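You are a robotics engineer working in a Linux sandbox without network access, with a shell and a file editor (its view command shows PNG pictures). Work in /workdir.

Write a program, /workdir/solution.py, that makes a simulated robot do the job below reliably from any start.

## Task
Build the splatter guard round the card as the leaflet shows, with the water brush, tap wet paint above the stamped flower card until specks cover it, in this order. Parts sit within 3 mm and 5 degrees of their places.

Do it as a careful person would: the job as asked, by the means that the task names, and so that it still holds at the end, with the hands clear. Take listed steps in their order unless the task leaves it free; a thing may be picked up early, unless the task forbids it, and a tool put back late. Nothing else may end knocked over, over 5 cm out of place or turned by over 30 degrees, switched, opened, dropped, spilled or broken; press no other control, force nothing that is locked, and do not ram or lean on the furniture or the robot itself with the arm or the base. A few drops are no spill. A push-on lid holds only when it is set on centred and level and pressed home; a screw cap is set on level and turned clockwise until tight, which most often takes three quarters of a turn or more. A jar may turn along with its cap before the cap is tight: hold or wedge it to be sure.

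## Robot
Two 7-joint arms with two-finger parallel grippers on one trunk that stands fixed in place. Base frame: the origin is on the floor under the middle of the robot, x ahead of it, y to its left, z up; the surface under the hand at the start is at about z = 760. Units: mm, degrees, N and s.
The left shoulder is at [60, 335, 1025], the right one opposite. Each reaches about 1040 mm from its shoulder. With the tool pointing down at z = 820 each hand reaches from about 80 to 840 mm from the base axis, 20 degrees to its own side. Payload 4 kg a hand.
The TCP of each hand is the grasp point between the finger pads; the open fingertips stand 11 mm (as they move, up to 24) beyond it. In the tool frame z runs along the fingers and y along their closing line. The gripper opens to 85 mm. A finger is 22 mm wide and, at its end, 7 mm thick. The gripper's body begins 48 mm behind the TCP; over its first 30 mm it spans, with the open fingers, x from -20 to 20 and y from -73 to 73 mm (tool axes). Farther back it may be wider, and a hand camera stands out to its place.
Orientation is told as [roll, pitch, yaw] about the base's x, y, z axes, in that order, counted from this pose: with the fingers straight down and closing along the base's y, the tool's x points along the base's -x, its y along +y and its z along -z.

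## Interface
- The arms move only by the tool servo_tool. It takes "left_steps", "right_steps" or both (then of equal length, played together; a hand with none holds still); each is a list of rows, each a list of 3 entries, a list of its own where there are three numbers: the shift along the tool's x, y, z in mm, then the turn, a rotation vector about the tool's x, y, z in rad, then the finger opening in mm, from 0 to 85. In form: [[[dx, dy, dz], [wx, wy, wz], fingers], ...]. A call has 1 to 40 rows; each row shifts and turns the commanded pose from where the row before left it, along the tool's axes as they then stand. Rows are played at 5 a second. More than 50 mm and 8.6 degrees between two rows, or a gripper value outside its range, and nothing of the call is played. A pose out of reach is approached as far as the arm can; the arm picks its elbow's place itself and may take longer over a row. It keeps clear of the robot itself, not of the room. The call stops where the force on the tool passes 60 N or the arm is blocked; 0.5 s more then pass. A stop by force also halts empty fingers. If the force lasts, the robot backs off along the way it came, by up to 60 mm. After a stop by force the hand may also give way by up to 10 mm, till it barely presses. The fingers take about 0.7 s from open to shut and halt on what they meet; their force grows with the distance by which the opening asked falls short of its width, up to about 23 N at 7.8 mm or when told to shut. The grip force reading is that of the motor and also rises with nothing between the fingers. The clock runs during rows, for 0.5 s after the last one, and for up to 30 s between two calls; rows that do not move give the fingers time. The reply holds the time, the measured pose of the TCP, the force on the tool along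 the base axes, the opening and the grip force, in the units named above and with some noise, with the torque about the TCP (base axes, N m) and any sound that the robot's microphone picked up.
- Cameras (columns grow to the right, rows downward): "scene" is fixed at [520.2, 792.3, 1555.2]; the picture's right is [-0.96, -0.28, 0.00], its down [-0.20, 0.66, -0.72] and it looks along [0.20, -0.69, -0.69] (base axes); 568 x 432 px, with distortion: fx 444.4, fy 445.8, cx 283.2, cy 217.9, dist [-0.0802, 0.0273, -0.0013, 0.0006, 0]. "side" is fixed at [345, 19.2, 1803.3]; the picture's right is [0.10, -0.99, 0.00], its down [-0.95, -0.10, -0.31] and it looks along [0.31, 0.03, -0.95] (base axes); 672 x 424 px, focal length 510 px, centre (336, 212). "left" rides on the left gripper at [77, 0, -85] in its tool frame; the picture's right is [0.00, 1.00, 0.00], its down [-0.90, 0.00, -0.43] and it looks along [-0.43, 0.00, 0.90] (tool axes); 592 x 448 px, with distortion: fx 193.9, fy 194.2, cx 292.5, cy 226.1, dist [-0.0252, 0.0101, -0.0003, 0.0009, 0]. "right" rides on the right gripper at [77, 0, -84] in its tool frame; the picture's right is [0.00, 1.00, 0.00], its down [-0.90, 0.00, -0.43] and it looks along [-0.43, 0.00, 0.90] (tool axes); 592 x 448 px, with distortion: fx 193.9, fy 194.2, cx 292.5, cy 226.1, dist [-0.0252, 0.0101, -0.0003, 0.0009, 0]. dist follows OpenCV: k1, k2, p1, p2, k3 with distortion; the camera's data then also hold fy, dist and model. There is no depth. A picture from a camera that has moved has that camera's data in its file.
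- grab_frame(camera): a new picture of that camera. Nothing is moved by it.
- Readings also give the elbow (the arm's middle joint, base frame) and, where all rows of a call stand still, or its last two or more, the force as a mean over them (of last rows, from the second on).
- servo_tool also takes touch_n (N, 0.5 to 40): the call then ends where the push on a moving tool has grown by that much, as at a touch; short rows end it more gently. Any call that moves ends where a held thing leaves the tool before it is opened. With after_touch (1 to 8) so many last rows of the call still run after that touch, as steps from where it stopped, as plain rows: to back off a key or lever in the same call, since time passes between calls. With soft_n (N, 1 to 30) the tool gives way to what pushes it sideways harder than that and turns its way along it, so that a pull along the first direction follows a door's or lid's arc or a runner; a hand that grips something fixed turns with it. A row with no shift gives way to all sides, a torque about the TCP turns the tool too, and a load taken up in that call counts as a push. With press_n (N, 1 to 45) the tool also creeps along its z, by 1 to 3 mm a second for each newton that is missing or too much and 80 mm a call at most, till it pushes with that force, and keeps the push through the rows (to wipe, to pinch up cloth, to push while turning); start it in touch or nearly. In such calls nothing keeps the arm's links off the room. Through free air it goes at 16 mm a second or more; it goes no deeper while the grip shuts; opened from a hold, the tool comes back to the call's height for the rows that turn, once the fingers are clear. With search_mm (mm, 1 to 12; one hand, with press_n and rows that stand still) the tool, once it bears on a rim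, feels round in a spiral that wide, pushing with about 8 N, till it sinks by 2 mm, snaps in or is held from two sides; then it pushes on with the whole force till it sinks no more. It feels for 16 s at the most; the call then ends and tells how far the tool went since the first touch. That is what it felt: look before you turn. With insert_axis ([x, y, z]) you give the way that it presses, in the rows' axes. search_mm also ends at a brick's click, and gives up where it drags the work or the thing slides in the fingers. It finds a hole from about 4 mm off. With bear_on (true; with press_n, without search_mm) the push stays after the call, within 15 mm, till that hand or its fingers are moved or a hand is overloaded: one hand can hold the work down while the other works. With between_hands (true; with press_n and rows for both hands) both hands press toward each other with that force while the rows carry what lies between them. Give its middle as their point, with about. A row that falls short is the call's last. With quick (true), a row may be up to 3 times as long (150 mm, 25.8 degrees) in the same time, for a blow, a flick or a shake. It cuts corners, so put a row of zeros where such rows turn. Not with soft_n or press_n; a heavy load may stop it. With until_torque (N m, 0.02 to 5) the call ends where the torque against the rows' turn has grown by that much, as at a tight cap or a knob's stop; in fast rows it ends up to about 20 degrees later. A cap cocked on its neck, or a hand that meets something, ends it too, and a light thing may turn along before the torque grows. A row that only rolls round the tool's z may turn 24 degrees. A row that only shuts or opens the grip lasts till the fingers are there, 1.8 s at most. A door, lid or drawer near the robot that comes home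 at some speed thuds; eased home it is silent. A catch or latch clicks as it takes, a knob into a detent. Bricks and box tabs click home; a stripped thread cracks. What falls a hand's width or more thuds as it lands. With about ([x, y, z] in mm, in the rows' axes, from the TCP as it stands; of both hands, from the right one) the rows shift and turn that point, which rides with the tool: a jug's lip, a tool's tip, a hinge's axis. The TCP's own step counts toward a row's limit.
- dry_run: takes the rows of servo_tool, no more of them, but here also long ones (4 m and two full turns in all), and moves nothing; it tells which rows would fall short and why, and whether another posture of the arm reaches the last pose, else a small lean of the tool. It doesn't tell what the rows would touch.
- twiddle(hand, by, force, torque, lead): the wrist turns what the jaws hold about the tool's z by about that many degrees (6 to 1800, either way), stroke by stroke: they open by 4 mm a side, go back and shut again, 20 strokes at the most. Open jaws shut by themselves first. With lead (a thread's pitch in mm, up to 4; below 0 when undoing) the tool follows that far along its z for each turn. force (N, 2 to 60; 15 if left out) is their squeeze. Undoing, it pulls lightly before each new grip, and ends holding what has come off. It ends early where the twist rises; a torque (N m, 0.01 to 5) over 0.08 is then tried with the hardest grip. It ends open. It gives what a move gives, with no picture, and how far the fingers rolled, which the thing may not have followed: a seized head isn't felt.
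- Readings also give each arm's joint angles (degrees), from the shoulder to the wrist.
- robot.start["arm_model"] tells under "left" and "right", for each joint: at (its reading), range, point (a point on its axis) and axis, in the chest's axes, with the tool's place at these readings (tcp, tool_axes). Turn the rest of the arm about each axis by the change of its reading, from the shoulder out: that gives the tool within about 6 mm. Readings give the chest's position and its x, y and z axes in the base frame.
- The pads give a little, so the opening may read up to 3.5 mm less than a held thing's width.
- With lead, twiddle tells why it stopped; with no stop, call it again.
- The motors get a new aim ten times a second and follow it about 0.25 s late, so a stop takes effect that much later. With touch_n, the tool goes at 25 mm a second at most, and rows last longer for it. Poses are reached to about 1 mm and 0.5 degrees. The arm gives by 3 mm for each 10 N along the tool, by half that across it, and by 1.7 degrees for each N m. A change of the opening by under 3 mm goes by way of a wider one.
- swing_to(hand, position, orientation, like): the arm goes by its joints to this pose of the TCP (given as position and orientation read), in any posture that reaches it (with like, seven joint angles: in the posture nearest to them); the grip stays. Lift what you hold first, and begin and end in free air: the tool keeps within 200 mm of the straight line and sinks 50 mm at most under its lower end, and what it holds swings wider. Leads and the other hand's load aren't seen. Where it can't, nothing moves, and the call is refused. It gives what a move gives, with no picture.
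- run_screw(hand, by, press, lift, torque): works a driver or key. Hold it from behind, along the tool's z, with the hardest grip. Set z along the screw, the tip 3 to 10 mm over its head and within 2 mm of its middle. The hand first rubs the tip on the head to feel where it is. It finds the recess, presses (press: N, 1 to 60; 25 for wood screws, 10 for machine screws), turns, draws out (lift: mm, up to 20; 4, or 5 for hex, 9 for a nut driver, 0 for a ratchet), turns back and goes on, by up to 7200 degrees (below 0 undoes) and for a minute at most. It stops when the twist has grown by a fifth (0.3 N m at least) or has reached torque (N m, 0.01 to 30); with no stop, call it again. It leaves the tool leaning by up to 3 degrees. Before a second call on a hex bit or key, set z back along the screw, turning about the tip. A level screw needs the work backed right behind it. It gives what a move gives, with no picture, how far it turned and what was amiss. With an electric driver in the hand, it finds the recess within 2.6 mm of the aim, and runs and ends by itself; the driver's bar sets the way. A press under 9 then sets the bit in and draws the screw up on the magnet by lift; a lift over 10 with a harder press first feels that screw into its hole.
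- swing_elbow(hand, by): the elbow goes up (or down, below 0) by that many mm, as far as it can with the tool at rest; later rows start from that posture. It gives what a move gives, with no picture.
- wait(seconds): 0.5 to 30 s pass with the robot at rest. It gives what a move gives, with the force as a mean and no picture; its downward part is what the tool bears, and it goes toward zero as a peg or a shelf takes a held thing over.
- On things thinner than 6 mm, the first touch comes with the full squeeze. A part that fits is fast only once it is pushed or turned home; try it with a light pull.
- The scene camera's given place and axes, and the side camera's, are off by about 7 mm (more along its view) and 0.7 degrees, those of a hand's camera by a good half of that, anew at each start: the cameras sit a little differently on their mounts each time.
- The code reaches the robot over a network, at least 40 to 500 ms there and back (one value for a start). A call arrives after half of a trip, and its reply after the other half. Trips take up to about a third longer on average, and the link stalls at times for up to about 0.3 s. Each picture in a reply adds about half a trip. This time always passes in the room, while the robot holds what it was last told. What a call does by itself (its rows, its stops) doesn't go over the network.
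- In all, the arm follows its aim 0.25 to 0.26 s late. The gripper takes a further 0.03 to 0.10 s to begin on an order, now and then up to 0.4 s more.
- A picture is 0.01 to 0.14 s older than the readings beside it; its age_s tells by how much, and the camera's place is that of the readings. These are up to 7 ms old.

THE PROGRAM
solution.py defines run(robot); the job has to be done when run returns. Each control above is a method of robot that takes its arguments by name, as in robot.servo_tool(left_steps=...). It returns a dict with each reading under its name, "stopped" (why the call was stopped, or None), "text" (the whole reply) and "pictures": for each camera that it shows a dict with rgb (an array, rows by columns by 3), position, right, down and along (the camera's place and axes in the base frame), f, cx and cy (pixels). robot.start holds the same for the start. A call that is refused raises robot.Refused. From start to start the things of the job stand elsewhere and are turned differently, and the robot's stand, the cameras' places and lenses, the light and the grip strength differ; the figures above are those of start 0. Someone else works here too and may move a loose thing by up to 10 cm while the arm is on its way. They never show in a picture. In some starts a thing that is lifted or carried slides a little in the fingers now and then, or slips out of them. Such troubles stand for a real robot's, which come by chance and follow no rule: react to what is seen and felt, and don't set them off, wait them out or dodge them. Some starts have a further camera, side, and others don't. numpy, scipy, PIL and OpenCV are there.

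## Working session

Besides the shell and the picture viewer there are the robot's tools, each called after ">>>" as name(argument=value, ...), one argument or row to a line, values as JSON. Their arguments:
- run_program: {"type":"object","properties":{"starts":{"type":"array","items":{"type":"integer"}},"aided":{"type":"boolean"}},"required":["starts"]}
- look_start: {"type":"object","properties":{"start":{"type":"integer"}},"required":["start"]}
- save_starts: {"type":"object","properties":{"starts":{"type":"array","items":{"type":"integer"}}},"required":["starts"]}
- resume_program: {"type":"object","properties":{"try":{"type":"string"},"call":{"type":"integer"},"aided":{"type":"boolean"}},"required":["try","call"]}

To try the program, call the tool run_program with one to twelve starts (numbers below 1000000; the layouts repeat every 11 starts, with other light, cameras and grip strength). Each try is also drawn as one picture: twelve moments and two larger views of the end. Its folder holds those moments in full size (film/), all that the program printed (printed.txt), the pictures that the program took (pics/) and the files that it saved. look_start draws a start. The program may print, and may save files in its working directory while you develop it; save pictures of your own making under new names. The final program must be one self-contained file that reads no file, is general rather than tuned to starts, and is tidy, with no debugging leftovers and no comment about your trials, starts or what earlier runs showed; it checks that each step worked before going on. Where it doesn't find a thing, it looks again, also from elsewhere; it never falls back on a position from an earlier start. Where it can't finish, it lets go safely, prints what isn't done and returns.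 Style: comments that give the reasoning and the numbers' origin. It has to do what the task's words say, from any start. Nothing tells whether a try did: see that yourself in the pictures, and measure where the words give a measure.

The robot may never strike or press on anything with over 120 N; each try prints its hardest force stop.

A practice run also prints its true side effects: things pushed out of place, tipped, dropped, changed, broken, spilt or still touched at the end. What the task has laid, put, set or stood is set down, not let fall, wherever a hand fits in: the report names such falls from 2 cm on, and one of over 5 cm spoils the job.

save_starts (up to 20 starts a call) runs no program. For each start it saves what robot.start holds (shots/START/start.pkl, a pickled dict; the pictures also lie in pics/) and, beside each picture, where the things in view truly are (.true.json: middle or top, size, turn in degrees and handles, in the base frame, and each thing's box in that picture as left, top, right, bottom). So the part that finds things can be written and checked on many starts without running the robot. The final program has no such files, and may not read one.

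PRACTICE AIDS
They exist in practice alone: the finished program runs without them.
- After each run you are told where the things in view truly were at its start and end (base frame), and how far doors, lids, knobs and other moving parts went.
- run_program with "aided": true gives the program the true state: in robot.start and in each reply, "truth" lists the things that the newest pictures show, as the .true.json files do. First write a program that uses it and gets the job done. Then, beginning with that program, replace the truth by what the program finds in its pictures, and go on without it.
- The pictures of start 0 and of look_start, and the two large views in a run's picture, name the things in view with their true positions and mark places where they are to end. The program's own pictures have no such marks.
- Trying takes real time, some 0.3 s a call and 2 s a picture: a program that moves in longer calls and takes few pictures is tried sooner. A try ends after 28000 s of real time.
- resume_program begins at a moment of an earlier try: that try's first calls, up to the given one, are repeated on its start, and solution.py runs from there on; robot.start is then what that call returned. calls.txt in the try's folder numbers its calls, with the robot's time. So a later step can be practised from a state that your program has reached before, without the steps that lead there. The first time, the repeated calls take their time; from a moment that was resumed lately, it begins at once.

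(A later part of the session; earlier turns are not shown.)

>>> run_program(
  starts=[247,248,249,250,251,252,253,254,255,256,257,258],
)

```text
start 247: the program ran to its end; ended at 936 s after 487 calls; force stops 0; side effects: none; picture: runs/084_start247/film.png
truly, at the start (base frame, mm): grooved post middle [562.0, -167.0, 810.0], turned 177.0 degrees; long guard panel middle [591.0, -35.0, 805.0], turned 0.0 degrees; grooved post middle [663.0, -213.0, 796.0], turned -179.0 degrees; long guard panel middle [591.0, -73.0, 805.0], turned 0.0 degrees; short guard panel middle [587.0, -111.0, 798.0], turned 0.0 degrees; wooden guard brace middle [551.0, -308.0, 765.0], turned 176.0 degrees; wooden tapping rod middle [587.0, -235.0, 786.0], turned -90.0 degrees; water brush middle [610.0, 66.0, 770.0], turned 90.0 degrees; stamped flower card middle [643.0, 228.0, 763.0], its own corners [[535.0, 272.0, 763.0], [536.0, 183.0, 763.0], [752.0, 185.0, 763.0], [751.0, 273.0, 763.0]], 100% lying open; water brush head middle [540.0, 66.0, 770.0], turned 90.0 degrees; small project board middle [587.0, -135.0, 773.0], turned -90.0 degrees; cutting mat middle [701.0, 300.0, 761.0], turned -90.0 degrees; green guard rail middle [776.0, 229.0, 770.0], turned -90.0 degrees; sponge middle [745.0, -375.0, 776.0]; paper towel middle [775.0, -230.0, 760.0], its own corners [[721.0, -169.0, 760.0], [710.0, -279.0, 760.0], [829.0, -291.0, 760.0], [840.0, -182.0, 760.0]], 100% lying open; splatter guard leaflet middle [884.0, 310.0, 902.0], turned -90.0 degrees
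truly, at the end (base frame, mm): grooved post middle [776.0, 148.0, 808.0], turned -90.0 degrees; long guard panel middle [664.0, 308.0, 799.0], turned 0.0 degrees; grooved post middle [775.0, 308.0, 808.0], turned 0.0 degrees; long guard panel middle [664.0, 147.0, 799.0], turned 0.0 degrees; short guard panel middle [775.0, 228.0, 806.0], turned 90.0 degrees; wooden guard brace middle [775.0, 228.0, 842.0], turned -90.0 degrees; wooden tapping rod middle [595.0, 227.0, 823.0], turned 180.0 degrees; water brush middle [609.0, 65.0, 770.0], turned 90.0 degrees; stamped flower card middle [643.0, 228.0, 763.0], its own corners [[535.0, 272.0, 763.0], [536.0, 183.0, 763.0], [752.0, 185.0, 763.0], [751.0, 273.0, 763.0]], 100% lying open; water brush head middle [539.0, 65.0, 770.0], turned 90.0 degrees; water brush tuft middle [508.0, 65.0, 770.0], turned to 0.2 degrees (shut 0.0, open 65.0); cutting mat middle [701.0, 300.0, 761.0], turned -90.0 degrees; rinse jar middle [800.0, -100.0, 801.0], turned -90.0 degrees; brush cover middle [856.0, 44.0, 771.0], turned 20.0 degrees; small project board middle [587.0, -135.0, 773.0], turned -90.0 degrees; green guard rail middle [775.0, 229.0, 770.0], turned -90.0 degrees
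truly, parts that move: water brush tuft turns from 0 (shut) to 65 (open) degrees: 0 at the start, 0 to 0.4 on the way, 0.2 at the end; white lamp head turns from 0 (shut) to 35 (open) degrees: -0 at the start, -0 to -0 on the way, -0 at the end; spare water brush tuft turns from 0 (shut) to 65 (open) degrees: 0 at the start, 0 to 0 on the way, 0 at the end
Done: finding the things.
Mishap: the post left the left hand.
Done: building the guard.
Done: spattering the card.
Done: the last check of the guard.

start 248: the program ran to its end; ended at 1012 s after 522 calls; force stops 0; side effects: none; picture: runs/084_start248/film.png
truly, at the start (base frame, mm): grooved post middle [547.0, -291.0, 801.0], turned -94.0 degrees; long guard panel middle [588.0, -38.0, 805.0], turned -1.0 degrees; grooved post middle [567.0, -150.0, 810.0], turned -134.0 degrees; long guard panel middle [587.0, -76.0, 805.0], turned -1.0 degrees; short guard panel middle [582.0, -114.0, 798.0], turned -1.0 degrees; wooden guard brace middle [580.0, -203.0, 774.0], turned -1.0 degrees; wooden tapping rod middle [580.0, -239.0, 786.0], turned -91.0 degrees; water brush middle [610.0, 66.0, 770.0], turned 90.0 degrees; stamped flower card middle [643.0, 228.0, 763.0], its own corners [[535.0, 272.0, 763.0], [536.0, 183.0, 763.0], [752.0, 185.0, 763.0], [751.0, 273.0, 763.0]], 100% lying open; small project board middle [582.0, -138.0, 773.0], turned -91.0 degrees; water brush head middle [540.0, 66.0, 770.0], turned 90.0 degrees; sponge middle [745.0, -375.0, 776.0]; paper towel middle [775.0, -230.0, 760.0], its own corners [[721.0, -169.0, 760.0], [710.0, -279.0, 760.0], [829.0, -291.0, 760.0], [840.0, -182.0, 760.0]], 100% lying open; rinse jar middle [800.0, -100.0, 801.0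], turned -90.0 degrees
truly, at the end (base frame, mm): grooved post middle [776.0, 149.0, 808.0], turned 0.0 degrees; long guard panel middle [665.0, 309.0, 799.0], turned 0.0 degrees; grooved post middle [776.0, 309.0, 808.0], turned -90.0 degrees; long guard panel middle [666.0, 148.0, 799.0], turned 0.0 degrees; short guard panel middle [776.0, 229.0, 806.0], turned 90.0 degrees; wooden guard brace middle [776.0, 229.0, 842.0], turned 90.0 degrees; wooden tapping rod middle [596.0, 230.0, 823.0], turned -180.0 degrees; water brush middle [609.0, 66.0, 770.0], turned 90.0 degrees; stamped flower card middle [643.0, 229.0, 763.0], its own corners [[534.0, 272.0, 763.0], [535.0, 184.0, 763.0], [751.0, 185.0, 763.0], [750.0, 273.0, 763.0]], 100% lying open; water brush head middle [539.0, 66.0, 770.0], turned 90.0 degrees; water brush tuft middle [508.0, 66.0, 770.0], turned to 0.2 degrees (shut 0.0, open 65.0); cutting mat middle [701.0, 300.0, 761.0], turned -90.0 degrees; rinse jar middle [800.0, -100.0, 801.0], turned -90.0 degrees; brush cover middle [856.0, 44.0, 771.0], turned 20.0 degrees; small project board middle [582.0, -138.0, 773.0], turned -91.0 degrees; green guard rail middle [776.0, 229.0, 770.0], turned -90.0 degrees
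truly, parts that move: water brush tuft turns from 0 (shut) to 65 (open) degrees: 0 at the start, -0.1 to 0.3 on the way, 0.2 at the end; white lamp head turns from 0 (shut) to 35 (open) degrees: -0 at the start, -0 to -0 on the way, -0 at the end
Done: finding the things.
Mishap: the rod does not sit right.
Done: building the guard.
Done: spattering the card.
Done: the last check of the guard.

start 249: the program ran to its end; ended at 1091 s after 563 calls; force stops 0; side effects: none; picture: runs/084_start249/film.png
truly, at the start (base frame, mm): grooved post middle [561.0, -348.0, 801.0], turned -150.0 degrees; long guard panel middle [641.0, -85.0, 805.0], turned 0.0 degrees; grooved post middle [708.0, -336.0, 801.0], turned -3.0 degrees; long guard panel middle [641.0, -123.0, 805.0], turned 0.0 degrees; short guard panel middle [637.0, -161.0, 798.0], turned 0.0 degrees; wooden guard brace middle [637.0, -250.0, 774.0], turned 0.0 degrees; wooden tapping rod middle [637.0, -286.0, 786.0], turned -90.0 degrees; water brush middle [660.0, 16.0, 770.0], turned 90.0 degrees; stamped flower card middle [693.0, 178.0, 763.0], its own corners [[585.0, 222.0, 763.0], [586.0, 133.0, 763.0], [802.0, 135.0, 763.0], [801.0, 223.0, 763.0]], 100% lying open; water brush head middle [590.0, 16.0, 770.0], turned 90.0 degrees; small project board middle [637.0, -185.0, 773.0], turned -90.0 degrees
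truly, at the end (base frame, mm): grooved post middle [826.0, 99.0, 808.0], turned 89.0 degrees; long guard panel middle [716.0, 258.0, 799.0], turned 0.0 degrees; grooved post middle [826.0, 259.0, 808.0], turned -89.0 degrees; long guard panel middle [716.0, 99.0, 799.0], turned 0.0 degrees; short guard panel middle [826.0, 179.0, 806.0], turned 90.0 degrees; wooden guard brace middle [826.0, 178.0, 842.0], turned 90.0 degrees; wooden tapping rod middle [647.0, 178.0, 823.0], turned -180.0 degrees; water brush middle [661.0, 15.0, 770.0], turned 90.0 degrees; stamped flower card middle [693.0, 178.0, 763.0], its own corners [[585.0, 222.0, 763.0], [586.0, 133.0, 763.0], [802.0, 135.0, 763.0], [801.0, 224.0, 763.0]], 100% lying open; water brush head middle [591.0, 15.0, 770.0], turned 90.0 degrees; cutting mat middle [751.0, 250.0, 761.0], turned -90.0 degrees; rinse jar middle [850.0, -150.0, 801.0], turned -90.0 degrees; brush cover middle [906.0, -6.0, 771.0], turned 20.0 degrees; small project board middle [637.0, -186.0, 773.0], turned -90.0 degrees; green guard rail middle [826.0, 179.0, 770.0], turned -90.0 degrees; porcelain palette middle [670.0, 435.0, 771.0], turned -55.0 degrees
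truly, parts that move: water brush tuft turns from 0 (shut) to 65 (open) degrees: 0 at the start, -0.1 to 0.4 on the way, 0.2 at the end; spare water brush tuft turns from 0 (shut) to 65 (open) degrees: 0 at the start, 0 to 0 on the way, 0 at the end
Done: finding the things.
Mishap: the post left the left hand.
Mishap: the post left the left hand.
Done: building the guard.
Done: spattering the card.
Done: the last check of the guard.

start 250: the program ran to its end; ended at 1222 s after 612 calls; force stops 0; side effects: none; picture: runs/084_start250/film.png
truly, at the start (base frame, mm): grooved post middle [520.0, -170.0, 795.0], turned 9.0 degrees; long guard panel middle [590.0, 1.0, 805.0], turned -2.0 degrees; grooved post middle [669.0, -153.0, 810.0], turned 10.0 degrees; long guard panel middle [589.0, -37.0, 805.0], turned -2.0 degrees; short guard panel middle [583.0, -75.0, 798.0], turned -2.0 degrees; wooden guard brace middle [536.0, -299.0, 765.0], turned -6.0 degrees; wooden tapping rod middle [579.0, -199.0, 786.0], turned -92.0 degrees; water brush middle [610.0, 116.0, 770.0], turned 90.0 degrees; stamped flower card middle [643.0, 278.0, 763.0], its own corners [[535.0, 322.0, 763.0], [536.0, 233.0, 763.0], [752.0, 235.0, 763.0], [751.0, 323.0, 763.0]], 100% lying open; water brush head middle [540.0, 116.0, 770.0], turned 90.0 degrees; small project board middle [582.0, -99.0, 773.0], turned -92.0 degrees; sponge middle [745.0, -325.0, 776.0]; paper towel middle [775.0, -180.0, 760.0], its own corners [[721.0, -119.0, 760.0], [710.0, -229.0, 760.0], [829.0, -241.0, 760.0], [840.0, -132.0, 760.0]], 100% lying open; cutting mat middle [701.0, 350.0, 761.0], turned -90.0 degrees
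truly, at the end (base frame, mm): grooved post middle [776.0, 200.0, 808.0], turned -90.0 degrees; long guard panel middle [665.0, 200.0, 799.0], turned 0.0 degrees; grooved post middle [776.0, 360.0, 808.0], turned 90.0 degrees; long guard panel middle [665.0, 360.0, 799.0], turned 0.0 degrees; short guard panel middle [776.0, 280.0, 806.0], turned 90.0 degrees; wooden guard brace middle [776.0, 280.0, 842.0], turned 90.0 degrees; wooden tapping rod middle [595.0, 280.0, 823.0], turned 180.0 degrees; water brush middle [610.0, 115.0, 770.0], turned 90.0 degrees; stamped flower card middle [643.0, 278.0, 763.0], its own corners [[534.0, 320.0, 763.0], [535.0, 232.0, 763.0], [751.0, 235.0, 763.0], [750.0, 324.0, 763.0]], 100% lying open; water brush head middle [540.0, 115.0, 770.0], turned 90.0 degrees; water brush tuft middle [509.0, 115.0, 770.0], turned to 0.2 degrees (shut 0.0, open 65.0); cutting mat middle [701.0, 350.0, 761.0], turned -90.0 degrees; rinse jar middle [800.0, -50.0, 801.0], turned -90.0 degrees; brush cover middle [856.0, 94.0, 771.0], turned 20.0 degrees; green guard rail middle [776.0, 279.0, 770.0], turned -90.0 degrees; small project board middle [582.0, -99.0, 773.0], turned -92.0 degrees
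truly, parts that move: water brush tuft turns from 0 (shut) to 65 (open) degrees: 0 at the start, 0 to 0.4 on the way, 0.2 at the end; spare water brush tuft turns from 0 (shut) to 65 (open) degrees: 0 at the start, 0 to 0 on the way, 0 at the end; heat tool switch slides from 0 (shut) to 8 (open) mm: 0 at the start, 0 to 0 on the way, 0 at the end
Done: finding the things.
Mishap: the long panel left the left hand.
Mishap: no hand can get at the long panel.
Mishap: the long panel sticks.
Mishap: the long panel sticks.
Mishap: the long panel sticks.
Mishap: the brace is not where it was.
Done: building the guard.
Done: spattering the card.
Done: the last check of the guard.

start 251: the program ran to its end; ended at 1016 s after 521 calls; force stops 0; side effects: none; picture: runs/084_start251/film.png
truly, at the start (base frame, mm): grooved post middle [622.0, -355.0, 801.0], turned -130.0 degrees; long guard panel middle [586.0, -103.0, 805.0], turned 0.0 degrees; grooved post middle [558.0, -364.0, 801.0], turned -77.0 degrees; long guard panel middle [586.0, -141.0, 805.0], turned 0.0 degrees; short guard panel middle [582.0, -179.0, 798.0], turned 0.0 degrees; wooden guard brace middle [583.0, -268.0, 774.0], turned 0.0 degrees; wooden tapping rod middle [583.0, -303.0, 786.0], turned -90.0 degrees; water brush middle [610.0, 16.0, 770.0], turned 90.0 degrees; stamped flower card middle [643.0, 178.0, 763.0], its own corners [[535.0, 222.0, 763.0], [536.0, 133.0, 763.0], [752.0, 135.0, 763.0], [751.0, 223.0, 763.0]], 100% lying open; water brush head middle [540.0, 16.0, 770.0], turned 90.0 degrees; cutting mat middle [701.0, 250.0, 761.0], turned -90.0 degrees; small project board middle [582.0, -203.0, 773.0], turned -90.0 degrees; green guard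 rail middle [776.0, 179.0, 770.0], turned -90.0 degrees; brush cover middle [856.0, -6.0, 771.0], turned 20.0 degrees; splatter guard leaflet middle [884.0, 260.0, 902.0], turned -90.0 degrees; rinse jar middle [800.0, -150.0, 801.0], turned -90.0 degrees
truly, at the end (base frame, mm): grooved post middle [776.0, 258.0, 808.0], turned 0.0 degrees; long guard panel middle [666.0, 259.0, 799.0], turned 0.0 degrees; grooved post middle [776.0, 98.0, 808.0], turned 0.0 degrees; long guard panel middle [665.0, 99.0, 799.0], turned 0.0 degrees; short guard panel middle [776.0, 179.0, 806.0], turned 90.0 degrees; wooden guard brace middle [776.0, 178.0, 842.0], turned 90.0 degrees; wooden tapping rod middle [596.0, 179.0, 823.0], turned 180.0 degrees; water brush middle [613.0, 15.0, 770.0], turned 89.0 degrees; stamped flower card middle [643.0, 178.0, 763.0], its own corners [[535.0, 222.0, 763.0], [536.0, 133.0, 763.0], [752.0, 135.0, 763.0], [751.0, 224.0, 763.0]], 100% lying open; water brush head middle [543.0, 16.0, 770.0], turned 89.0 degrees; water brush tuft middle [511.0, 16.0, 769.0], turned to 0.3 degrees (shut 0.0, open 65.0); cutting mat middle [701.0, 250.0, 761.0], turned -90.0 degrees; rinse jar middle [800.0, -150.0, 801.0], turned -90.0 degrees; brush cover middle [856.0, -6.0, 771.0], turned 20.0 degrees; green guard rail middle [776.0, 179.0, 770.0], turned -90.0 degrees; small project board middle [582.0, -203.0, 773.0], turned -90.0 degrees
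truly, parts that move: water brush tuft turns from 0 (shut) to 65 (open) degrees: 0 at the start, 0 to 0.3 on the way, 0.3 at the end; black lamp head turns from 0 (shut) to 35 (open) degrees: -0 at the start, -0 to -0 on the way, -0 at the end
Done: finding the things.
Done: building the guard.
Done: spattering the card.
Done: the last check of the guard.

start 252: the program ran to its end; ended at 904 s after 464 calls; force stops 0; side effects: none; picture: runs/084_start252/film.png
truly, at the start (base frame, mm): grooved post middle [500.0, -216.0, 799.0], turned -10.0 degrees; long guard panel middle [591.0, -35.0, 805.0], turned 0.0 degrees; grooved post middle [657.0, -153.0, 812.0], turned -90.0 degrees; long guard panel middle [591.0, -73.0, 805.0], turned 0.0 degrees; short guard panel middle [587.0, -111.0, 798.0], turned 0.0 degrees; wooden guard brace middle [583.0, -355.0, 765.0], turned -42.0 degrees; wooden tapping rod middle [587.0, -235.0, 786.0], turned -89.0 degrees; water brush middle [610.0, 66.0, 770.0], turned 90.0 degrees; stamped flower card middle [643.0, 228.0, 763.0], its own corners [[535.0, 272.0, 763.0], [536.0, 183.0, 763.0], [752.0, 185.0, 763.0], [751.0, 273.0, 763.0]], 100% lying open; water brush head middle [540.0, 66.0, 770.0], turned 90.0 degrees; cutting mat middle [701.0, 300.0, 761.0], turned -90.0 degrees; small project board middle [587.0, -135.0, 773.0], turned -90.0 degrees; green guard rail middle [776.0, 229.0, 770.0], turned -90.0 degrees; porcelain palette middle [620.0, 485.0, 771.0], turned -55.0 degrees; splatter guard leaflet middle [884.0, 310.0, 902.0], turned -90.0 degrees
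truly, at the end (base frame, mm): grooved post middle [777.0, 149.0, 808.0], turned 89.0 degrees; long guard panel middle [668.0, 309.0, 799.0], turned 0.0 degrees; grooved post middle [779.0, 309.0, 808.0], turned 0.0 degrees; long guard panel middle [666.0, 150.0, 799.0], turned -1.0 degrees; short guard panel middle [778.0, 228.0, 806.0], turned 89.0 degrees; wooden guard brace middle [777.0, 228.0, 842.0], turned 89.0 degrees; wooden tapping rod middle [598.0, 231.0, 823.0], turned 179.0 degrees; water brush middle [609.0, 64.0, 770.0], turned 90.0 degrees; stamped flower card middle [643.0, 228.0, 763.0], its own corners [[535.0, 272.0, 763.0], [536.0, 183.0, 763.0], [752.0, 185.0, 763.0], [751.0, 274.0, 763.0]], 100% lying open; water brush head middle [539.0, 64.0, 770.0], turned 90.0 degrees; water brush tuft middle [508.0, 64.0, 770.0], turned to 0.2 degrees (shut 0.0, open 65.0); cutting mat middle [701.0, 300.0, 761.0], turned -90.0 degrees; rinse jar middle [800.0, -100.0, 801.0], turned -90.0 degrees; brush cover middle [856.0, 44.0, 771.0], turned 20.0 degrees; small project board middle [587.0, -135.0, 773.0], turned -90.0 degrees; green guard rail middle [778.0, 229.0, 770.0], turned -91.0 degrees
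truly, parts that move: water brush tuft turns from 0 (shut) to 65 (open) degrees: 0 at the start, -0.1 to 0.2 on the way, 0.2 at the end; white lamp head turns from 0 (shut) to 35 (open) degrees: -0 at the start, -0 to -0 on the way, -0 at the end
Done: finding the things.
Done: building the guard.
Done: spattering the card.
Done: the last check of the guard.

start 253: the program ran to its end; ended at 1031 s after 534 calls; force stops 0; side effects: none; picture: runs/084_start253/film.png
truly, at the start (base frame, mm): grooved post middle [617.0, -103.0, 812.0], turned -90.0 degrees; long guard panel middle [691.0, 15.0, 805.0], turned 0.0 degrees; grooved post middle [618.0, -248.0, 801.0], turned -38.0 degrees; long guard panel middle [691.0, -23.0, 805.0], turned 0.0 degrees; short guard panel middle [687.0, -61.0, 798.0], turned 0.0 degrees; wooden guard brace middle [687.0, -150.0, 774.0], turned 0.0 degrees; wooden tapping rod middle [687.0, -186.0, 786.0], turned -90.0 degrees; water brush middle [710.0, 116.0, 770.0], turned 90.0 degrees; stamped flower card middle [743.0, 278.0, 763.0], its own corners [[635.0, 322.0, 763.0], [636.0, 233.0, 763.0], [852.0, 235.0, 763.0], [851.0, 323.0, 763.0]], 100% lying open; water brush head middle [640.0, 116.0, 770.0], turned 90.0 degrees; small project board middle [687.0, -85.0, 773.0], turned -90.0 degrees; cutting mat middle [801.0, 350.0, 761.0], turned -90.0 degrees
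truly, at the end (base frame, mm): grooved post middle [876.0, 359.0, 808.0], turned 2.0 degrees; long guard panel middle [765.0, 358.0, 799.0], turned 0.0 degrees; grooved post middle [876.0, 199.0, 808.0], turned 0.0 degrees; long guard panel middle [764.0, 198.0, 799.0], turned 0.0 degrees; short guard panel middle [876.0, 278.0, 806.0], turned 90.0 degrees; wooden guard brace middle [876.0, 279.0, 842.0], turned 90.0 degrees; wooden tapping rod middle [696.0, 279.0, 823.0], turned 180.0 degrees; water brush middle [710.0, 115.0, 770.0], turned 90.0 degrees; stamped flower card middle [743.0, 278.0, 763.0], its own corners [[635.0, 322.0, 763.0], [636.0, 233.0, 763.0], [852.0, 235.0, 763.0], [851.0, 324.0, 763.0]], 100% lying open; water brush head middle [640.0, 115.0, 770.0], turned 90.0 degrees; water brush tuft middle [609.0, 115.0, 770.0], turned to 0.3 degrees (shut 0.0, open 65.0); cutting mat middle [801.0, 350.0, 761.0], turned -90.0 degrees; rinse jar middle [900.0, -50.0, 801.0], turned -90.0 degrees; brush cover middle [956.0, 94.0, 771.0], turned 20.0 degrees; small project board middle [687.0, -85.0, 773.0], turned -90.0 degrees; green guard rail middle [876.0, 279.0, 770.0], turned -90.0 degrees
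truly, parts that move: water brush tuft turns from 0 (shut) to 65 (open) degrees: 0 at the start, -0.1 to 0.3 on the way, 0.3 at the end; heat tool switch slides from 0 (shut) to 8 (open) mm: 0 at the start, 0 to 0 on the way, 0 at the end
Done: finding the things.
Done: building the guard.
Done: spattering the card.
Done: the last check of the guard.

start 254: the program ran to its end; ended at 1345 s after 576 calls; force stops 0; side effects: none; picture: runs/084_start254/film.png
truly, at the start (base frame, mm): grooved post middle [741.0, -101.0, 774.0], turned -85.0 degrees; long guard panel middle [596.0, 8.0, 805.0], turned 0.0 degrees; grooved post middle [607.0, -244.0, 801.0], turned 145.0 degrees; long guard panel middle [595.0, -30.0, 805.0], turned 0.0 degrees; short guard panel middle [591.0, -68.0, 798.0], turned 0.0 degrees; wooden guard brace middle [591.0, -157.0, 774.0], turned 0.0 degrees; wooden tapping rod middle [591.0, -193.0, 786.0], turned -90.0 degrees; water brush middle [610.0, 116.0, 770.0], turned 90.0 degrees; stamped flower card middle [643.0, 279.0, 763.0], its own corners [[535.0, 322.0, 763.0], [536.0, 233.0, 763.0], [752.0, 235.0, 763.0], [751.0, 324.0, 763.0]], 100% lying open; water brush head middle [540.0, 116.0, 770.0], turned 90.0 degrees; cutting mat middle [701.0, 350.0, 761.0], turned -90.0 degrees; small project board middle [591.0, -92.0, 773.0], turned -90.0 degrees; green guard rail middle [776.0, 279.0, 770.0], turned -90.0 degrees; porcelain palette middle [620.0, 535.0, 771.0], turned -55.0 degrees; splatter guard leaflet middle [884.0, 360.0, 902.0], turned -90.0 degrees; brush cover middle [856.0, 94.0, 771.0], turned 20.0 degrees
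truly, at the end (base frame, mm): grooved post middle [776.0, 359.0, 808.0], turned -88.0 degrees; long guard panel middle [665.0, 357.0, 799.0], turned 1.0 degrees; grooved post middle [777.0, 191.0, 812.0], turned 180.0 degrees; long guard panel middle [665.0, 204.0, 799.0], turned -6.0 degrees; short guard panel middle [776.0, 278.0, 806.0], turned 90.0 degrees; wooden guard brace middle [776.0, 263.0, 851.0], turned 91.0 degrees; wooden tapping rod middle [596.0, 266.0, 823.0], turned -180.0 degrees; water brush middle [489.0, 271.0, 770.0], turned -155.0 degrees; stamped flower card middle [645.0, 278.0, 763.0], its own corners [[536.0, 321.0, 763.0], [537.0, 233.0, 763.0], [753.0, 234.0, 763.0], [752.0, 323.0, 763.0]], 100% lying open; sponge middle [745.0, -325.0, 776.0]; porcelain palette middle [620.0, 535.0, 771.0], turned -55.0 degrees; paper towel middle [775.0, -180.0, 760.0], its own corners [[721.0, -119.0, 760.0], [710.0, -228.0, 760.0], [829.0, -241.0, 760.0], [840.0, -132.0, 760.0]], 100% lying open; water jug middle [890.0, -310.0, 832.0], turned -30.0 degrees; paper offcut middle [855.0, 606.0, 763.0], its own corners [[810.0, 642.0, 763.0], [802.0, 583.0, 763.0], [901.0, 569.0, 763.0], [909.0, 629.0, 763.0]], 100% lying open; small project board middle [591.0, -92.0, 773.0], turned -90.0 degrees; blank card middle [815.0, 735.0, 760.0], its own corners [[706.0, 775.0, 760.0], [709.0, 687.0, 760.0], [924.0, 695.0, 760.0], [921.0, 783.0, 760.0]], 100% lying open
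truly, parts that move: water brush tuft turns from 0 (shut) to 65 (open) degrees: 0 at the start, -0.2 to 0.2 on the way, -0.2 at the end
Done: finding the things.
Done: building the guard.
Mishap: the brush left the left hand.
Mishap: the rod has shifted, so the grasp is to be chosen anew.
Mishap: the post is not to be found.
Mishap: the post is not to be found.
Giving up: the post is not to be found. Not done: spattering the card, the last check of the guard.

start 255: the program ran to its end; ended at 1099 s after 543 calls; force stops 0; side effects: none; picture: runs/084_start255/film.png
truly, at the start (base frame, mm): grooved post middle [470.0, -250.0, 778.0], turned 117.0 degrees; long guard panel middle [625.0, -93.0, 805.0], turned -1.0 degrees; grooved post middle [603.0, -244.0, 783.0], turned -79.0 degrees; long guard panel middle [625.0, -131.0, 805.0], turned -1.0 degrees; short guard panel middle [620.0, -169.0, 798.0], turned -1.0 degrees; wooden guard brace middle [618.0, -405.0, 765.0], turned 169.0 degrees; wooden tapping rod middle [619.0, -293.0, 786.0], turned -91.0 degrees; water brush middle [660.0, 16.0, 770.0], turned 90.0 degrees; stamped flower card middle [693.0, 178.0, 763.0], its own corners [[585.0, 222.0, 763.0], [586.0, 133.0, 763.0], [802.0, 135.0, 763.0], [801.0, 223.0, 763.0]], 100% lying open; small project board middle [620.0, -193.0, 773.0], turned -91.0 degrees; water brush head middle [590.0, 16.0, 770.0], turned 90.0 degrees; sponge middle [795.0, -425.0, 776.0]; paper towel middle [825.0, -280.0, 760.0], its own corners [[771.0, -219.0, 760.0], [760.0, -329.0, 760.0], [879.0, -341.0, 760.0], [890.0, -232.0, 760.0]], 100% lying open; rinse jar middle [850.0, -150.0, 801.0], turned -90.0 degrees
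truly, at the end (base frame, mm): grooved post middle [826.0, 99.0, 808.0], turned -180.0 degrees; long guard panel middle [716.0, 258.0, 799.0], turned 0.0 degrees; grooved post middle [826.0, 259.0, 808.0], turned -180.0 degrees; long guard panel middle [715.0, 99.0, 799.0], turned 0.0 degrees; short guard panel middle [826.0, 179.0, 806.0], turned 90.0 degrees; wooden guard brace middle [826.0, 179.0, 842.0], turned -90.0 degrees; wooden tapping rod middle [646.0, 181.0, 823.0], turned 180.0 degrees; water brush middle [659.0, 14.0, 770.0], turned 88.0 degrees; stamped flower card middle [693.0, 178.0, 763.0], its own corners [[585.0, 222.0, 763.0], [586.0, 133.0, 763.0], [802.0, 135.0, 763.0], [801.0, 224.0, 763.0]], 100% lying open; water brush head middle [589.0, 15.0, 770.0], turned 88.0 degrees; water brush tuft middle [558.0, 16.0, 770.0], turned to 0.2 degrees (shut 0.0, open 65.0); cutting mat middle [751.0, 250.0, 761.0], turned -90.0 degrees; rinse jar middle [850.0, -150.0, 801.0], turned -90.0 degrees; brush cover middle [906.0, -6.0, 771.0], turned 20.0 degrees; green guard rail middle [826.0, 179.0, 770.0], turned -90.0 degrees; small project board middle [620.0, -193.0, 773.0], turned -91.0 degrees
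truly, parts that move: water brush tuft turns from 0 (shut) to 65 (open) degrees: 0 at the start, 0 to 0.3 on the way, 0.2 at the end; heat tool switch slides from 0 (shut) to 8 (open) mm: 0 at the start, 0 to 0 on the way, 0 at the end
Done: finding the things.
Mishap: the long panel does not sit right.
Mishap: the fingers met something on their way to the brace.
Mishap: the rod does not sit right.
Done: building the guard.
Done: spattering the card.
Done: the last check of the guard.

start 256: the program ran to its end; ended at 919 s after 492 calls; force stops 0; side effects: none; picture: runs/084_start256/film.png
truly, at the start (base frame, mm): grooved post middle [653.0, -344.0, 801.0], turned 88.0 degrees; long guard panel middle [591.0, -85.0, 805.0], turned 0.0 degrees; grooved post middle [608.0, -352.0, 801.0], turned -80.0 degrees; long guard panel middle [591.0, -123.0, 805.0], turned 0.0 degrees; short guard panel middle [587.0, -161.0, 798.0], turned 0.0 degrees; wooden guard brace middle [587.0, -250.0, 774.0], turned 0.0 degrees; wooden tapping rod middle [587.0, -286.0, 786.0], turned -90.0 degrees; water brush middle [610.0, 16.0, 770.0], turned 90.0 degrees; stamped flower card middle [643.0, 178.0, 763.0], its own corners [[535.0, 222.0, 763.0], [536.0, 133.0, 763.0], [752.0, 135.0, 763.0], [751.0, 223.0, 763.0]], 100% lying open; water brush head middle [540.0, 16.0, 770.0], turned 90.0 degrees; small project board middle [587.0, -185.0, 773.0], turned -90.0 degrees
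truly, at the end (base frame, mm): grooved post middle [776.0, 259.0, 808.0], turned -90.0 degrees; long guard panel middle [665.0, 259.0, 799.0], turned 0.0 degrees; grooved post middle [776.0, 99.0, 808.0], turned -1.0 degrees; long guard panel middle [665.0, 100.0, 799.0], turned 0.0 degrees; short guard panel middle [776.0, 179.0, 806.0], turned 90.0 degrees; wooden guard brace middle [775.0, 179.0, 842.0], turned 90.0 degrees; wooden tapping rod middle [596.0, 179.0, 823.0], turned 180.0 degrees; water brush middle [611.0, 15.0, 770.0], turned 90.0 degrees; stamped flower card middle [642.0, 179.0, 763.0], its own corners [[534.0, 222.0, 763.0], [534.0, 134.0, 763.0], [750.0, 135.0, 763.0], [750.0, 224.0, 763.0]], 100% lying open; water brush head middle [541.0, 15.0, 770.0], turned 90.0 degrees; water brush tuft middle [509.0, 15.0, 770.0], turned to 0.2 degrees (shut 0.0, open 65.0); cutting mat middle [701.0, 250.0, 761.0], turned -90.0 degrees; rinse jar middle [800.0, -150.0, 801.0], turned -90.0 degrees; brush cover middle [856.0, -6.0, 771.0], turned 20.0 degrees; small project board middle [587.0, -185.0, 773.0], turned -90.0 degrees; green guard rail middle [776.0, 179.0, 770.0], turned -90.0 degrees
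truly, parts that move: water brush tuft turns from 0 (shut) to 65 (open) degrees: 0 at the start, 0 to 0.3 on the way, 0.2 at the end; black lamp head turns from 0 (shut) to 35 (open) degrees: -0 at the start, -0 to -0 on the way, -0 at the end; white lamp head turns from 0 (shut) to 35 (open) degrees: -0 at the start, -0 to -0 on the way, -0 at the end
Done: finding the things.
Done: building the guard.
Done: spattering the card.
Done: the last check of the guard.

start 257: the program ran to its end; ended at 630 s after 314 calls; force stops 0; side effects: water brush on the floor; water brush/cap on the floor; picture: runs/084_start257/film.png
truly, at the start (base frame, mm): grooved post middle [552.0, -289.0, 801.0], turned -176.0 degrees; long guard panel middle [627.0, -41.0, 805.0], turned 0.0 degrees; grooved post middle [628.0, -324.0, 801.0], turned 136.0 degrees; long guard panel middle [627.0, -79.0, 805.0], turned 0.0 degrees; short guard panel middle [623.0, -117.0, 798.0], turned 0.0 degrees; wooden guard brace middle [622.0, -206.0, 774.0], turned 0.0 degrees; wooden tapping rod middle [622.0, -241.0, 786.0], turned -90.0 degrees; water brush middle [660.0, 66.0, 770.0], turned 90.0 degrees; stamped flower card middle [693.0, 228.0, 763.0], its own corners [[585.0, 272.0, 763.0], [586.0, 183.0, 763.0], [802.0, 185.0, 763.0], [801.0, 273.0, 763.0]], 100% lying open; water brush head middle [590.0, 66.0, 770.0], turned 90.0 degrees; small project board middle [623.0, -141.0, 773.0], turned -90.0 degrees
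truly, at the end (base frame, mm): grooved post middle [826.0, 309.0, 808.0], turned -90.0 degrees; long guard panel middle [714.0, 309.0, 799.0], turned 0.0 degrees; grooved post middle [826.0, 149.0, 808.0], turned 179.0 degrees; long guard panel middle [715.0, 149.0, 799.0], turned 0.0 degrees; short guard panel middle [826.0, 228.0, 806.0], turned 90.0 degrees; wooden guard brace middle [826.0, 229.0, 842.0], turned 90.0 degrees; wooden tapping rod middle [645.0, 229.0, 823.0], turned -180.0 degrees; water brush middle [1141.0, 307.0, 7.0], turned 14.0 degrees; stamped flower card middle [693.0, 228.0, 763.0], its own corners [[585.0, 272.0, 763.0], [585.0, 183.0, 763.0], [801.0, 185.0, 763.0], [801.0, 273.0, 763.0]], 100% lying open; small project board middle [622.0, -141.0, 773.0], turned -90.0 degrees; porcelain palette middle [670.0, 485.0, 771.0], turned -55.0 degrees; sponge middle [795.0, -375.0, 776.0]; paper towel middle [825.0, -230.0, 760.0], its own corners [[771.0, -169.0, 760.0], [760.0, -279.0, 760.0], [879.0, -291.0, 760.0], [890.0, -182.0, 760.0]], 100% lying open; rinse jar middle [850.0, -100.0, 801.0], turned -90.0 degrees; pink ink pad lid middle [812.0, 795.0, 774.0], turned -87.0 degrees; pink ink pad middle [812.0, 795.0, 767.0], turned -87.0 degrees
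truly, parts that move: water brush tuft turns from 0 (shut) to 65 (open) degrees: 0 at the start, -0.1 to 0 on the way, -0.1 at the end
Done: finding the things.
Done: building the guard.
Mishap: the brush left the left hand.
Giving up: the brush is not to be found. Not done: spattering the card, the last check of the guard.

start 258: the program ran to its end; ended at 989 s after 444 calls; force stops 0; side effects: none; picture: runs/084_start258/film.png
truly, at the start (base frame, mm): grooved post middle [562.0, -167.0, 810.0], turned 177.0 degrees; long guard panel middle [591.0, -35.0, 805.0], turned 0.0 degrees; grooved post middle [663.0, -213.0, 796.0], turned -179.0 degrees; long guard panel middle [591.0, -73.0, 805.0], turned 0.0 degrees; short guard panel middle [587.0, -111.0, 798.0], turned 0.0 degrees; wooden guard brace middle [551.0, -308.0, 765.0], turned 176.0 degrees; wooden tapping rod middle [587.0, -235.0, 786.0], turned -90.0 degrees; water brush middle [610.0, 66.0, 770.0], turned 90.0 degrees; stamped flower card middle [643.0, 228.0, 763.0], its own corners [[535.0, 272.0, 763.0], [536.0, 183.0, 763.0], [752.0, 185.0, 763.0], [751.0, 273.0, 763.0]], 100% lying open; water brush head middle [540.0, 66.0, 770.0], turned 90.0 degrees; small project board middle [587.0, -135.0, 773.0], turned -90.0 degrees; cutting mat middle [701.0, 300.0, 761.0], turned -90.0 degrees; green guard rail middle [776.0, 229.0, 770.0], turned -90.0 degrees; sponge middle [745.0, -375.0, 776.0]; splatter guard leaflet middle [884.0, 310.0, 902.0], turned -90.0 degrees; brush cover middle [856.0, 44.0, 771.0], turned 20.0 degrees
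truly, at the end (base frame, mm): grooved post middle [775.0, 309.0, 808.0], turned -90.0 degrees; long guard panel middle [663.0, 308.0, 799.0], turned 0.0 degrees; grooved post middle [776.0, 149.0, 808.0], turned 1.0 degrees; long guard panel middle [665.0, 149.0, 800.0], turned 0.0 degrees; short guard panel middle [775.0, 229.0, 806.0], turned 90.0 degrees; wooden guard brace middle [775.0, 229.0, 842.0], turned -90.0 degrees; wooden tapping rod middle [595.0, 228.0, 823.0], turned -180.0 degrees; water brush middle [611.0, 67.0, 770.0], turned 90.0 degrees; stamped flower card middle [643.0, 228.0, 763.0], its own corners [[535.0, 272.0, 763.0], [536.0, 183.0, 763.0], [752.0, 185.0, 763.0], [751.0, 274.0, 763.0]], 100% lying open; water brush head middle [541.0, 67.0, 770.0], turned 90.0 degrees; water brush tuft middle [509.0, 67.0, 770.0], turned to 0.2 degrees (shut 0.0, open 65.0); cutting mat middle [701.0, 300.0, 761.0], turned -90.0 degrees; rinse jar middle [800.0, -100.0, 801.0], turned -90.0 degrees; brush cover middle [856.0, 44.0, 771.0], turned 20.0 degrees; small project board middle [587.0, -135.0, 773.0], turned -90.0 degrees; green guard rail middle [776.0, 229.0, 770.0], turned -90.0 degrees
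truly, parts that move: water brush tuft turns from 0 (shut) to 65 (open) degrees: 0 at the start, -0.1 to 0.4 on the way, 0.2 at the end
Done: finding the things.
Mishap: the short panel left the right hand.
Done: building the guard.
Done: spattering the card.
Done: the last check of the guard.
```

```bash
cd /workdir; cat src/80_paint*; ls runs/084_start254 runs/084_start257
```

```text
# ---------------------------------------------------------------- spattering the card

# The knocks work the brush down across the pads, so it starts 3 above their middle.
PEN = jaws(tips_at((0, 0, -3), X, 13), X, -Y)
ASIDE = (-40, 125)      # from the card's middle: where a drop from the brush does no harm
TIP = 107.0         # the tuft's end in the brush's frame
# The arms follow rows at 5 a second by about two thirds, so 82 mm each way knock
# the brush's head smartly on one open finger and on the other, 36 from the middle.
STROKE = 82 * np.array([0.5, -1, 1, -1, 1, -1, 1, -1, 1, -0.4, 0, 0, 0])
KNOCK, CLAMP = 69, 58       # where along the brush the right hand taps its head, and where it holds it
# The card is judged in 6 by 3 cells, each 34 by 26.
CELLS = plane_grid(34 * np.arange(-2.5, 3), 26 * np.arange(-1, 2), 0)[..., :2]
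ENOUGH, ENOUGH_EACH = 160, 3
MOST_LOADS = 14     # twice what that takes as a rule


def on_brush(T):
    return Grasp(T, 13, 29, 0, T, True)


def fork(x):
    """The right hand round the brush's head, one finger above it and one below."""
    return jaws((x, 0, 0), Y, -Z) @ shift(z=4)


def nozzle_shift(B, picture):
    """How far the brush stands out beyond pose B, by where its black nozzle ends in the tuft; nan if not seen."""
    xs = np.arange(-25, 25, 0.5)
    # The nozzle is only 4 thick, so five lines side by side are searched for 11 mm of black, then 5 of pink or white.
    lines = plane_grid(93.5 + xs, np.arange(-2, 3), 0)[:, :, None, [0, 2, 1]] + np.outer(np.arange(-11.5, 6), X)
    pink = sample(picture.map("log"), picture.project(apply(B, lines))) @ [2, -1, 0]
    nozzle, tuft = pink[..., :11].max(2), pink[..., -5:].min(2)
    best = np.unravel_index((tuft - 1.5 * nozzle - 0.01 * np.abs(xs)[:, None]).argmax(), tuft.shape)
    log("  nozzle", xs[best[0]], tuft[best] - nozzle[best])
    return xs[best[0]] if tuft[best] - nozzle[best] > 0.5 else np.nan


def spray(aim):
    """The specks to expect in each cell from one round of taps: some 25, in a slanting cloud 21 short of the tip."""
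    return 6 * np.exp(-0.5 * (((CELLS - aim - (-21, 0)) @ turn(Z, -36)[:2, :2] / (33, 18)) ** 2).sum(-1))


class Painter(Builder):
    """The left hand holds the brush like a pen and taps its head between the open fingers of the right."""

    def __init__(self, robot):
        super().__init__(robot)
        self.specks = np.zeros(CELLS.shape[:2])
        self.loads = 0
        self.dry = True
        self.dip_depth = 0.0

    def card_frame(self):
        return level(*self.card.T[:2, 3], MAT + 0.4, heading(self.rail.T[:3, 0]))

    def dab(self, x, height):
        """The left hand's pose with the tuft over the pink paint: steep enough for the well, with the wrist bent."""
        tip = apply(self.palette.T, (x - 11, 27, 0))
        return level(*tip[:2], MAT + height, -35) @ turn(Y, 65) @ shift(-TIP) @ inv(self.brush.T)

    def load_brush(self):
        """Rub the wet tuft in the paint, whose top is about 6 above the mat."""
        self.confirm(self.palette, [self.look("left")])
        rub = [self.dab(x, 5 - self.dip_depth) for x in (-2.5, 2.5) * 6]
        self.move("left", self.dab(0, 27), HOLD, *rub, self.dab(0, 50), step=10)
        self.loads += 1

    def hands_at(self, B, at=KNOCK, stroke=0.0):
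        """Both hands' poses for the brush at B, with the fork that much lower than the brush's head."""
        poses = {"left": B @ inv(self.brush.T), "right": B @ fork(at)}
        # Shaken hard at full stretch, the right arm sinks; there the left one does more of the stroke.
        share = 0.5 - 0.25 * ramp(np.linalg.norm(poses["right"][:3, 3] - SHOULDER["right"]), 820, 970)
        for hand, way in (("left", (1 - share) * stroke * B[:3, 2]), ("right", -share * stroke * B[:3, 2])):
            # Each arm swings from its shoulder, as a nearly straight wrist can't keep up.
            T, arm = poses[hand], poses[hand][:3, 3] - SHOULDER[hand]
            swung = Rotation.from_rotvec(np.cross(arm, way) / (arm @ arm)).as_matrix()
            poses[hand] = pose(T[:3, 3] + way, swung @ T[:3, :3])
        return poses

    def tapping_pose(self, aim):
        """The brush with its tip over the aim, as low as the guard lets the hands swing.

        Its heading suits both wrists; pitch and roll lean the stroke 20 degrees
        toward the back panel, so that paint flung upward stays within the guard.
        """
        points = self.obstacles("left", other_hand=False)
        for height in range(130, 230, 5):
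            B = self.card_frame() @ level(*aim, height, -55) @ turn(Y, 11) @ turn(X, -16) @ shift(-TIP)
            sweep = (self.hands_at(B, stroke=s) for s in STROKE.max() * np.linspace(0.85, -0.85, 7))
            if all(min(self.room(T["right"], 85, points), self.room(T["left"], 13, points, self.brush, 0)) > 18
                   for T in sweep):
                break
        log("  tap pose", aim, height)
        return B

    def into_fork(self, B):
        goals = self.hands_at(B)
        moves = [("right", goals["right"] @ shift(z=-90), 85), ("left", goals["left"])]
        leftward = goals["left"][1, 3] > self.aim["left"][1, 3]
        for move in moves[::-1] if leftward else moves:     # so that the arms don't cross
            self.travel(*move)
        self.move("right", goals["right"], *REST)

    def out_of_fork(self):
        """The right hand draws back, and the left one takes the brush over the palette."""
        self.move("right", self.aim["right"] @ shift(z=-90), 0)
        self.travel("left", self.dab(0, 60))

    def move_both(self, poses, **options):
        """Returns how far from their last poses the hands end."""
        stopped = self.go_both({hand: [T[hand] for T in poses] + REST for hand in OTHER}, **options)
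        self.check_holds()
        off = max(max(apart(poses[-1][hand], self.measured(hand))) for hand in OTHER)
        if stopped or off > 16:
            raise Trouble(f"the hands were held up: {stopped or 'out of reach'}")
        return off

    def carry_to(self, B, at=KNOCK):
        """Both hands together, in equal short steps so that the head stays between the fingers."""
        for _ in range(3):
            back = (self.where(self.brush) - B)[:3, 3]
            shares = np.linspace(1, 0, int(np.linalg.norm(back) // 25) + 2)[1:]
            if self.move_both([self.hands_at(shift(*share * back) @ B, at) for share in shares]) < 6:
                return
            for hand in OTHER:
                self.resync(hand)
        raise Trouble("the hands do not reach")

    def regrip(self, squeeze=False):
        """The right hand holds the head, which sets the brush straight, while the left grips it anew."""
        self.carry_to(self.tapping_pose(ASIDE), CLAMP)
        self.grip("right", self.brush, on_brush(fork(CLAMP)))
        self.brush.T = self.brush.T @ shift(np.nan_to_num(nozzle_shift(self.where(self.brush), self.look("right"))))
        log("  held", true_brush(self))
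        self.move("left", self.where(self.brush) @ PEN, *REST, step=5)
        if squeeze:     # the full grip on the barrel wets the tuft
            self.move("left", 0, *REST, 20.5)
            self.dry = False
        self.grip("left", self.brush, on_brush(PEN))
        self.move("right", 85, *REST)

    def tap(self, aim):
        B = self.tapping_pose(aim)
        self.into_fork(B)
        self.carry_to(B)
        # If the brush has slid, a knock on its soft barrel would pump a blot onto the card.
        if not abs(nozzle_shift(self.where(self.brush), self.look("right"))) < 6:
            self.regrip()
            self.carry_to(B)
        log("  before", true_brush(self), self.last["left_finger_force"])
        self.move_both([self.hands_at(B, stroke=s) for s in STROKE], quick=True, step=149, swing=25)
        for hand in OTHER:      # such long rows end up to 8 off
            self.resync(hand)
        log("  after", self.last["left_finger_force"], self.look("right") and true_brush(self))

    def count_specks(self):
        """The specks in each cell, from a close look through the guard's open end."""
        frame = self.card_frame()
        views = [frame @ tool((-112, 0, height), tilt, toward, toward)
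                 for height in (40, 60, 90) for tilt, toward in ((30, 0), (35, 20), (40, 25), (40, 45))]
        T = self.standpoint("right", views, 0, 8)
        if T is None:
            raise Trouble("there is no view of the card")
        self.travel("right", T)
        picture = self.look("right")
        self.confirm(self.card, [picture])
        frame = self.card_frame()
        grid = apply(frame, plane_grid(np.arange(-102, 102, 0.5), np.arange(-39, 39, 0.5), 0))
        at = picture.project(grid)
        plan = np.log(np.maximum(sample(picture.balanced(), at, cv2.INTER_CUBIC), 1) + 6)
        red, green, _ = cv2.split(cv2.GaussianBlur(plan, (0, 0), 0.8))
        # Pink wider than 4 mm is the flower or a blot. A speck is a small spot that lacks green but not red.
        pink = (red - green > np.median(red - green) + 0.1).astype(np.uint8)
        hidden = (cv2.morphologyEx(pink, cv2.MORPH_OPEN, np.ones((9, 9), np.uint8)) > 0) | ~picture.shows(at)
        for U, boxes in self.screens():
            screened = ray_hits(apply(inv(U), picture.place), apply(inv(U), grid.reshape(-1, 3)), boxes)
            hidden |= screened.reshape(hidden.shape)
        free = ~ndimage.maximum_filter(hidden, 13)
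        depth = hollow(green, 13) - 0.8 * hollow(red, 13)
        peaks = free & (depth > 0.035) & (depth == ndimage.maximum_filter(depth, 5))
        counts, shares = (image.reshape(6, 68, 3, 52).sum((1, 3)) for image in (peaks, free / (68 * 52)))
        log_specks(self, picture, frame, grid[peaks], counts, shares)
        # What the rod or the flower hides is taken to be like the card round it.
        density = ndimage.gaussian_filter(1.0 * counts, 0.6) / (ndimage.gaussian_filter(shares, 0.6) + 0.02)
        return counts + (1 - shares) * density

    def covered(self):
        return self.specks.sum() >= ENOUGH and self.specks.min() >= ENOUGH_EACH

    def spatter(self):
        """Load the brush and tap it where the card has fewest specks, round after round."""
        if self.checked < self.mishaps and not self.brush.hand:     # a falling brush may have hit the guard
            self.build()
        self.fetch(self.brush, lambda g: 0 if g.final and g.plain[2, 0] > 0 else np.inf)
        aims = [aim for aim in itertools.product(range(-70, 101, 10), range(-24, 25, 8))
                if np.linalg.norm(apply(self.card_frame(), (*aim, 150)) - SHOULDER["right"]) < 1005]
        while not self.covered() and self.loads < MOST_LOADS:
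            log("===== load", self.loads, self.dry); save(self, "load")
            wetted = self.dry
            if self.dry:        # only then, as a tuft that is full of water drops blots
                self.into_fork(self.tapping_pose(ASIDE))
                self.regrip(squeeze=True)
                self.out_of_fork()
            self.load_brush()
            self.tap(min(aims, key=lambda aim: np.exp(-(self.specks + spray(aim)) / 4).sum()))
            self.regrip()       # a round can work the brush 10 down the pads, and at 17 it would fall
            self.out_of_fork()
            before, self.specks = self.specks.sum(), self.count_specks()
            self.dry = self.specks.sum() < before + 8
            if wetted and self.dry:     # the tuft did not reach the paint
                self.dip_depth = min(self.dip_depth + 1.5, 4.5)

    def put_back(self, place):
        points = self.obstacles("right", self.brush, other_hand=False)

        def cost(grasp):        # held like a pen, it can't be laid flat
            return np.inf if grasp.final else self.fitness("right", place @ grasp.plain, grasp, points, 40)

        self.fetch(self.brush, cost, "right")
        self.set_down("right", place)
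        self.confirm(self.brush, [self.look("right")])

    def paint(self):
        place = level(*self.brush.T[:3, 3], heading(self.brush.T[:3, 0]))
        self.persist(self.spatter)
        log("===== put back"); save(self, "put")
        self.persist(self.put_back, place)
        if not self.covered():
            print("Not done in full: some of the card still has few specks.")
runs/084_start254:
calls.txt
film
film.png
pics
printed.txt
solution.py

runs/084_start257:
calls.txt
film
film.png
pics
printed.txt
solution.py
```

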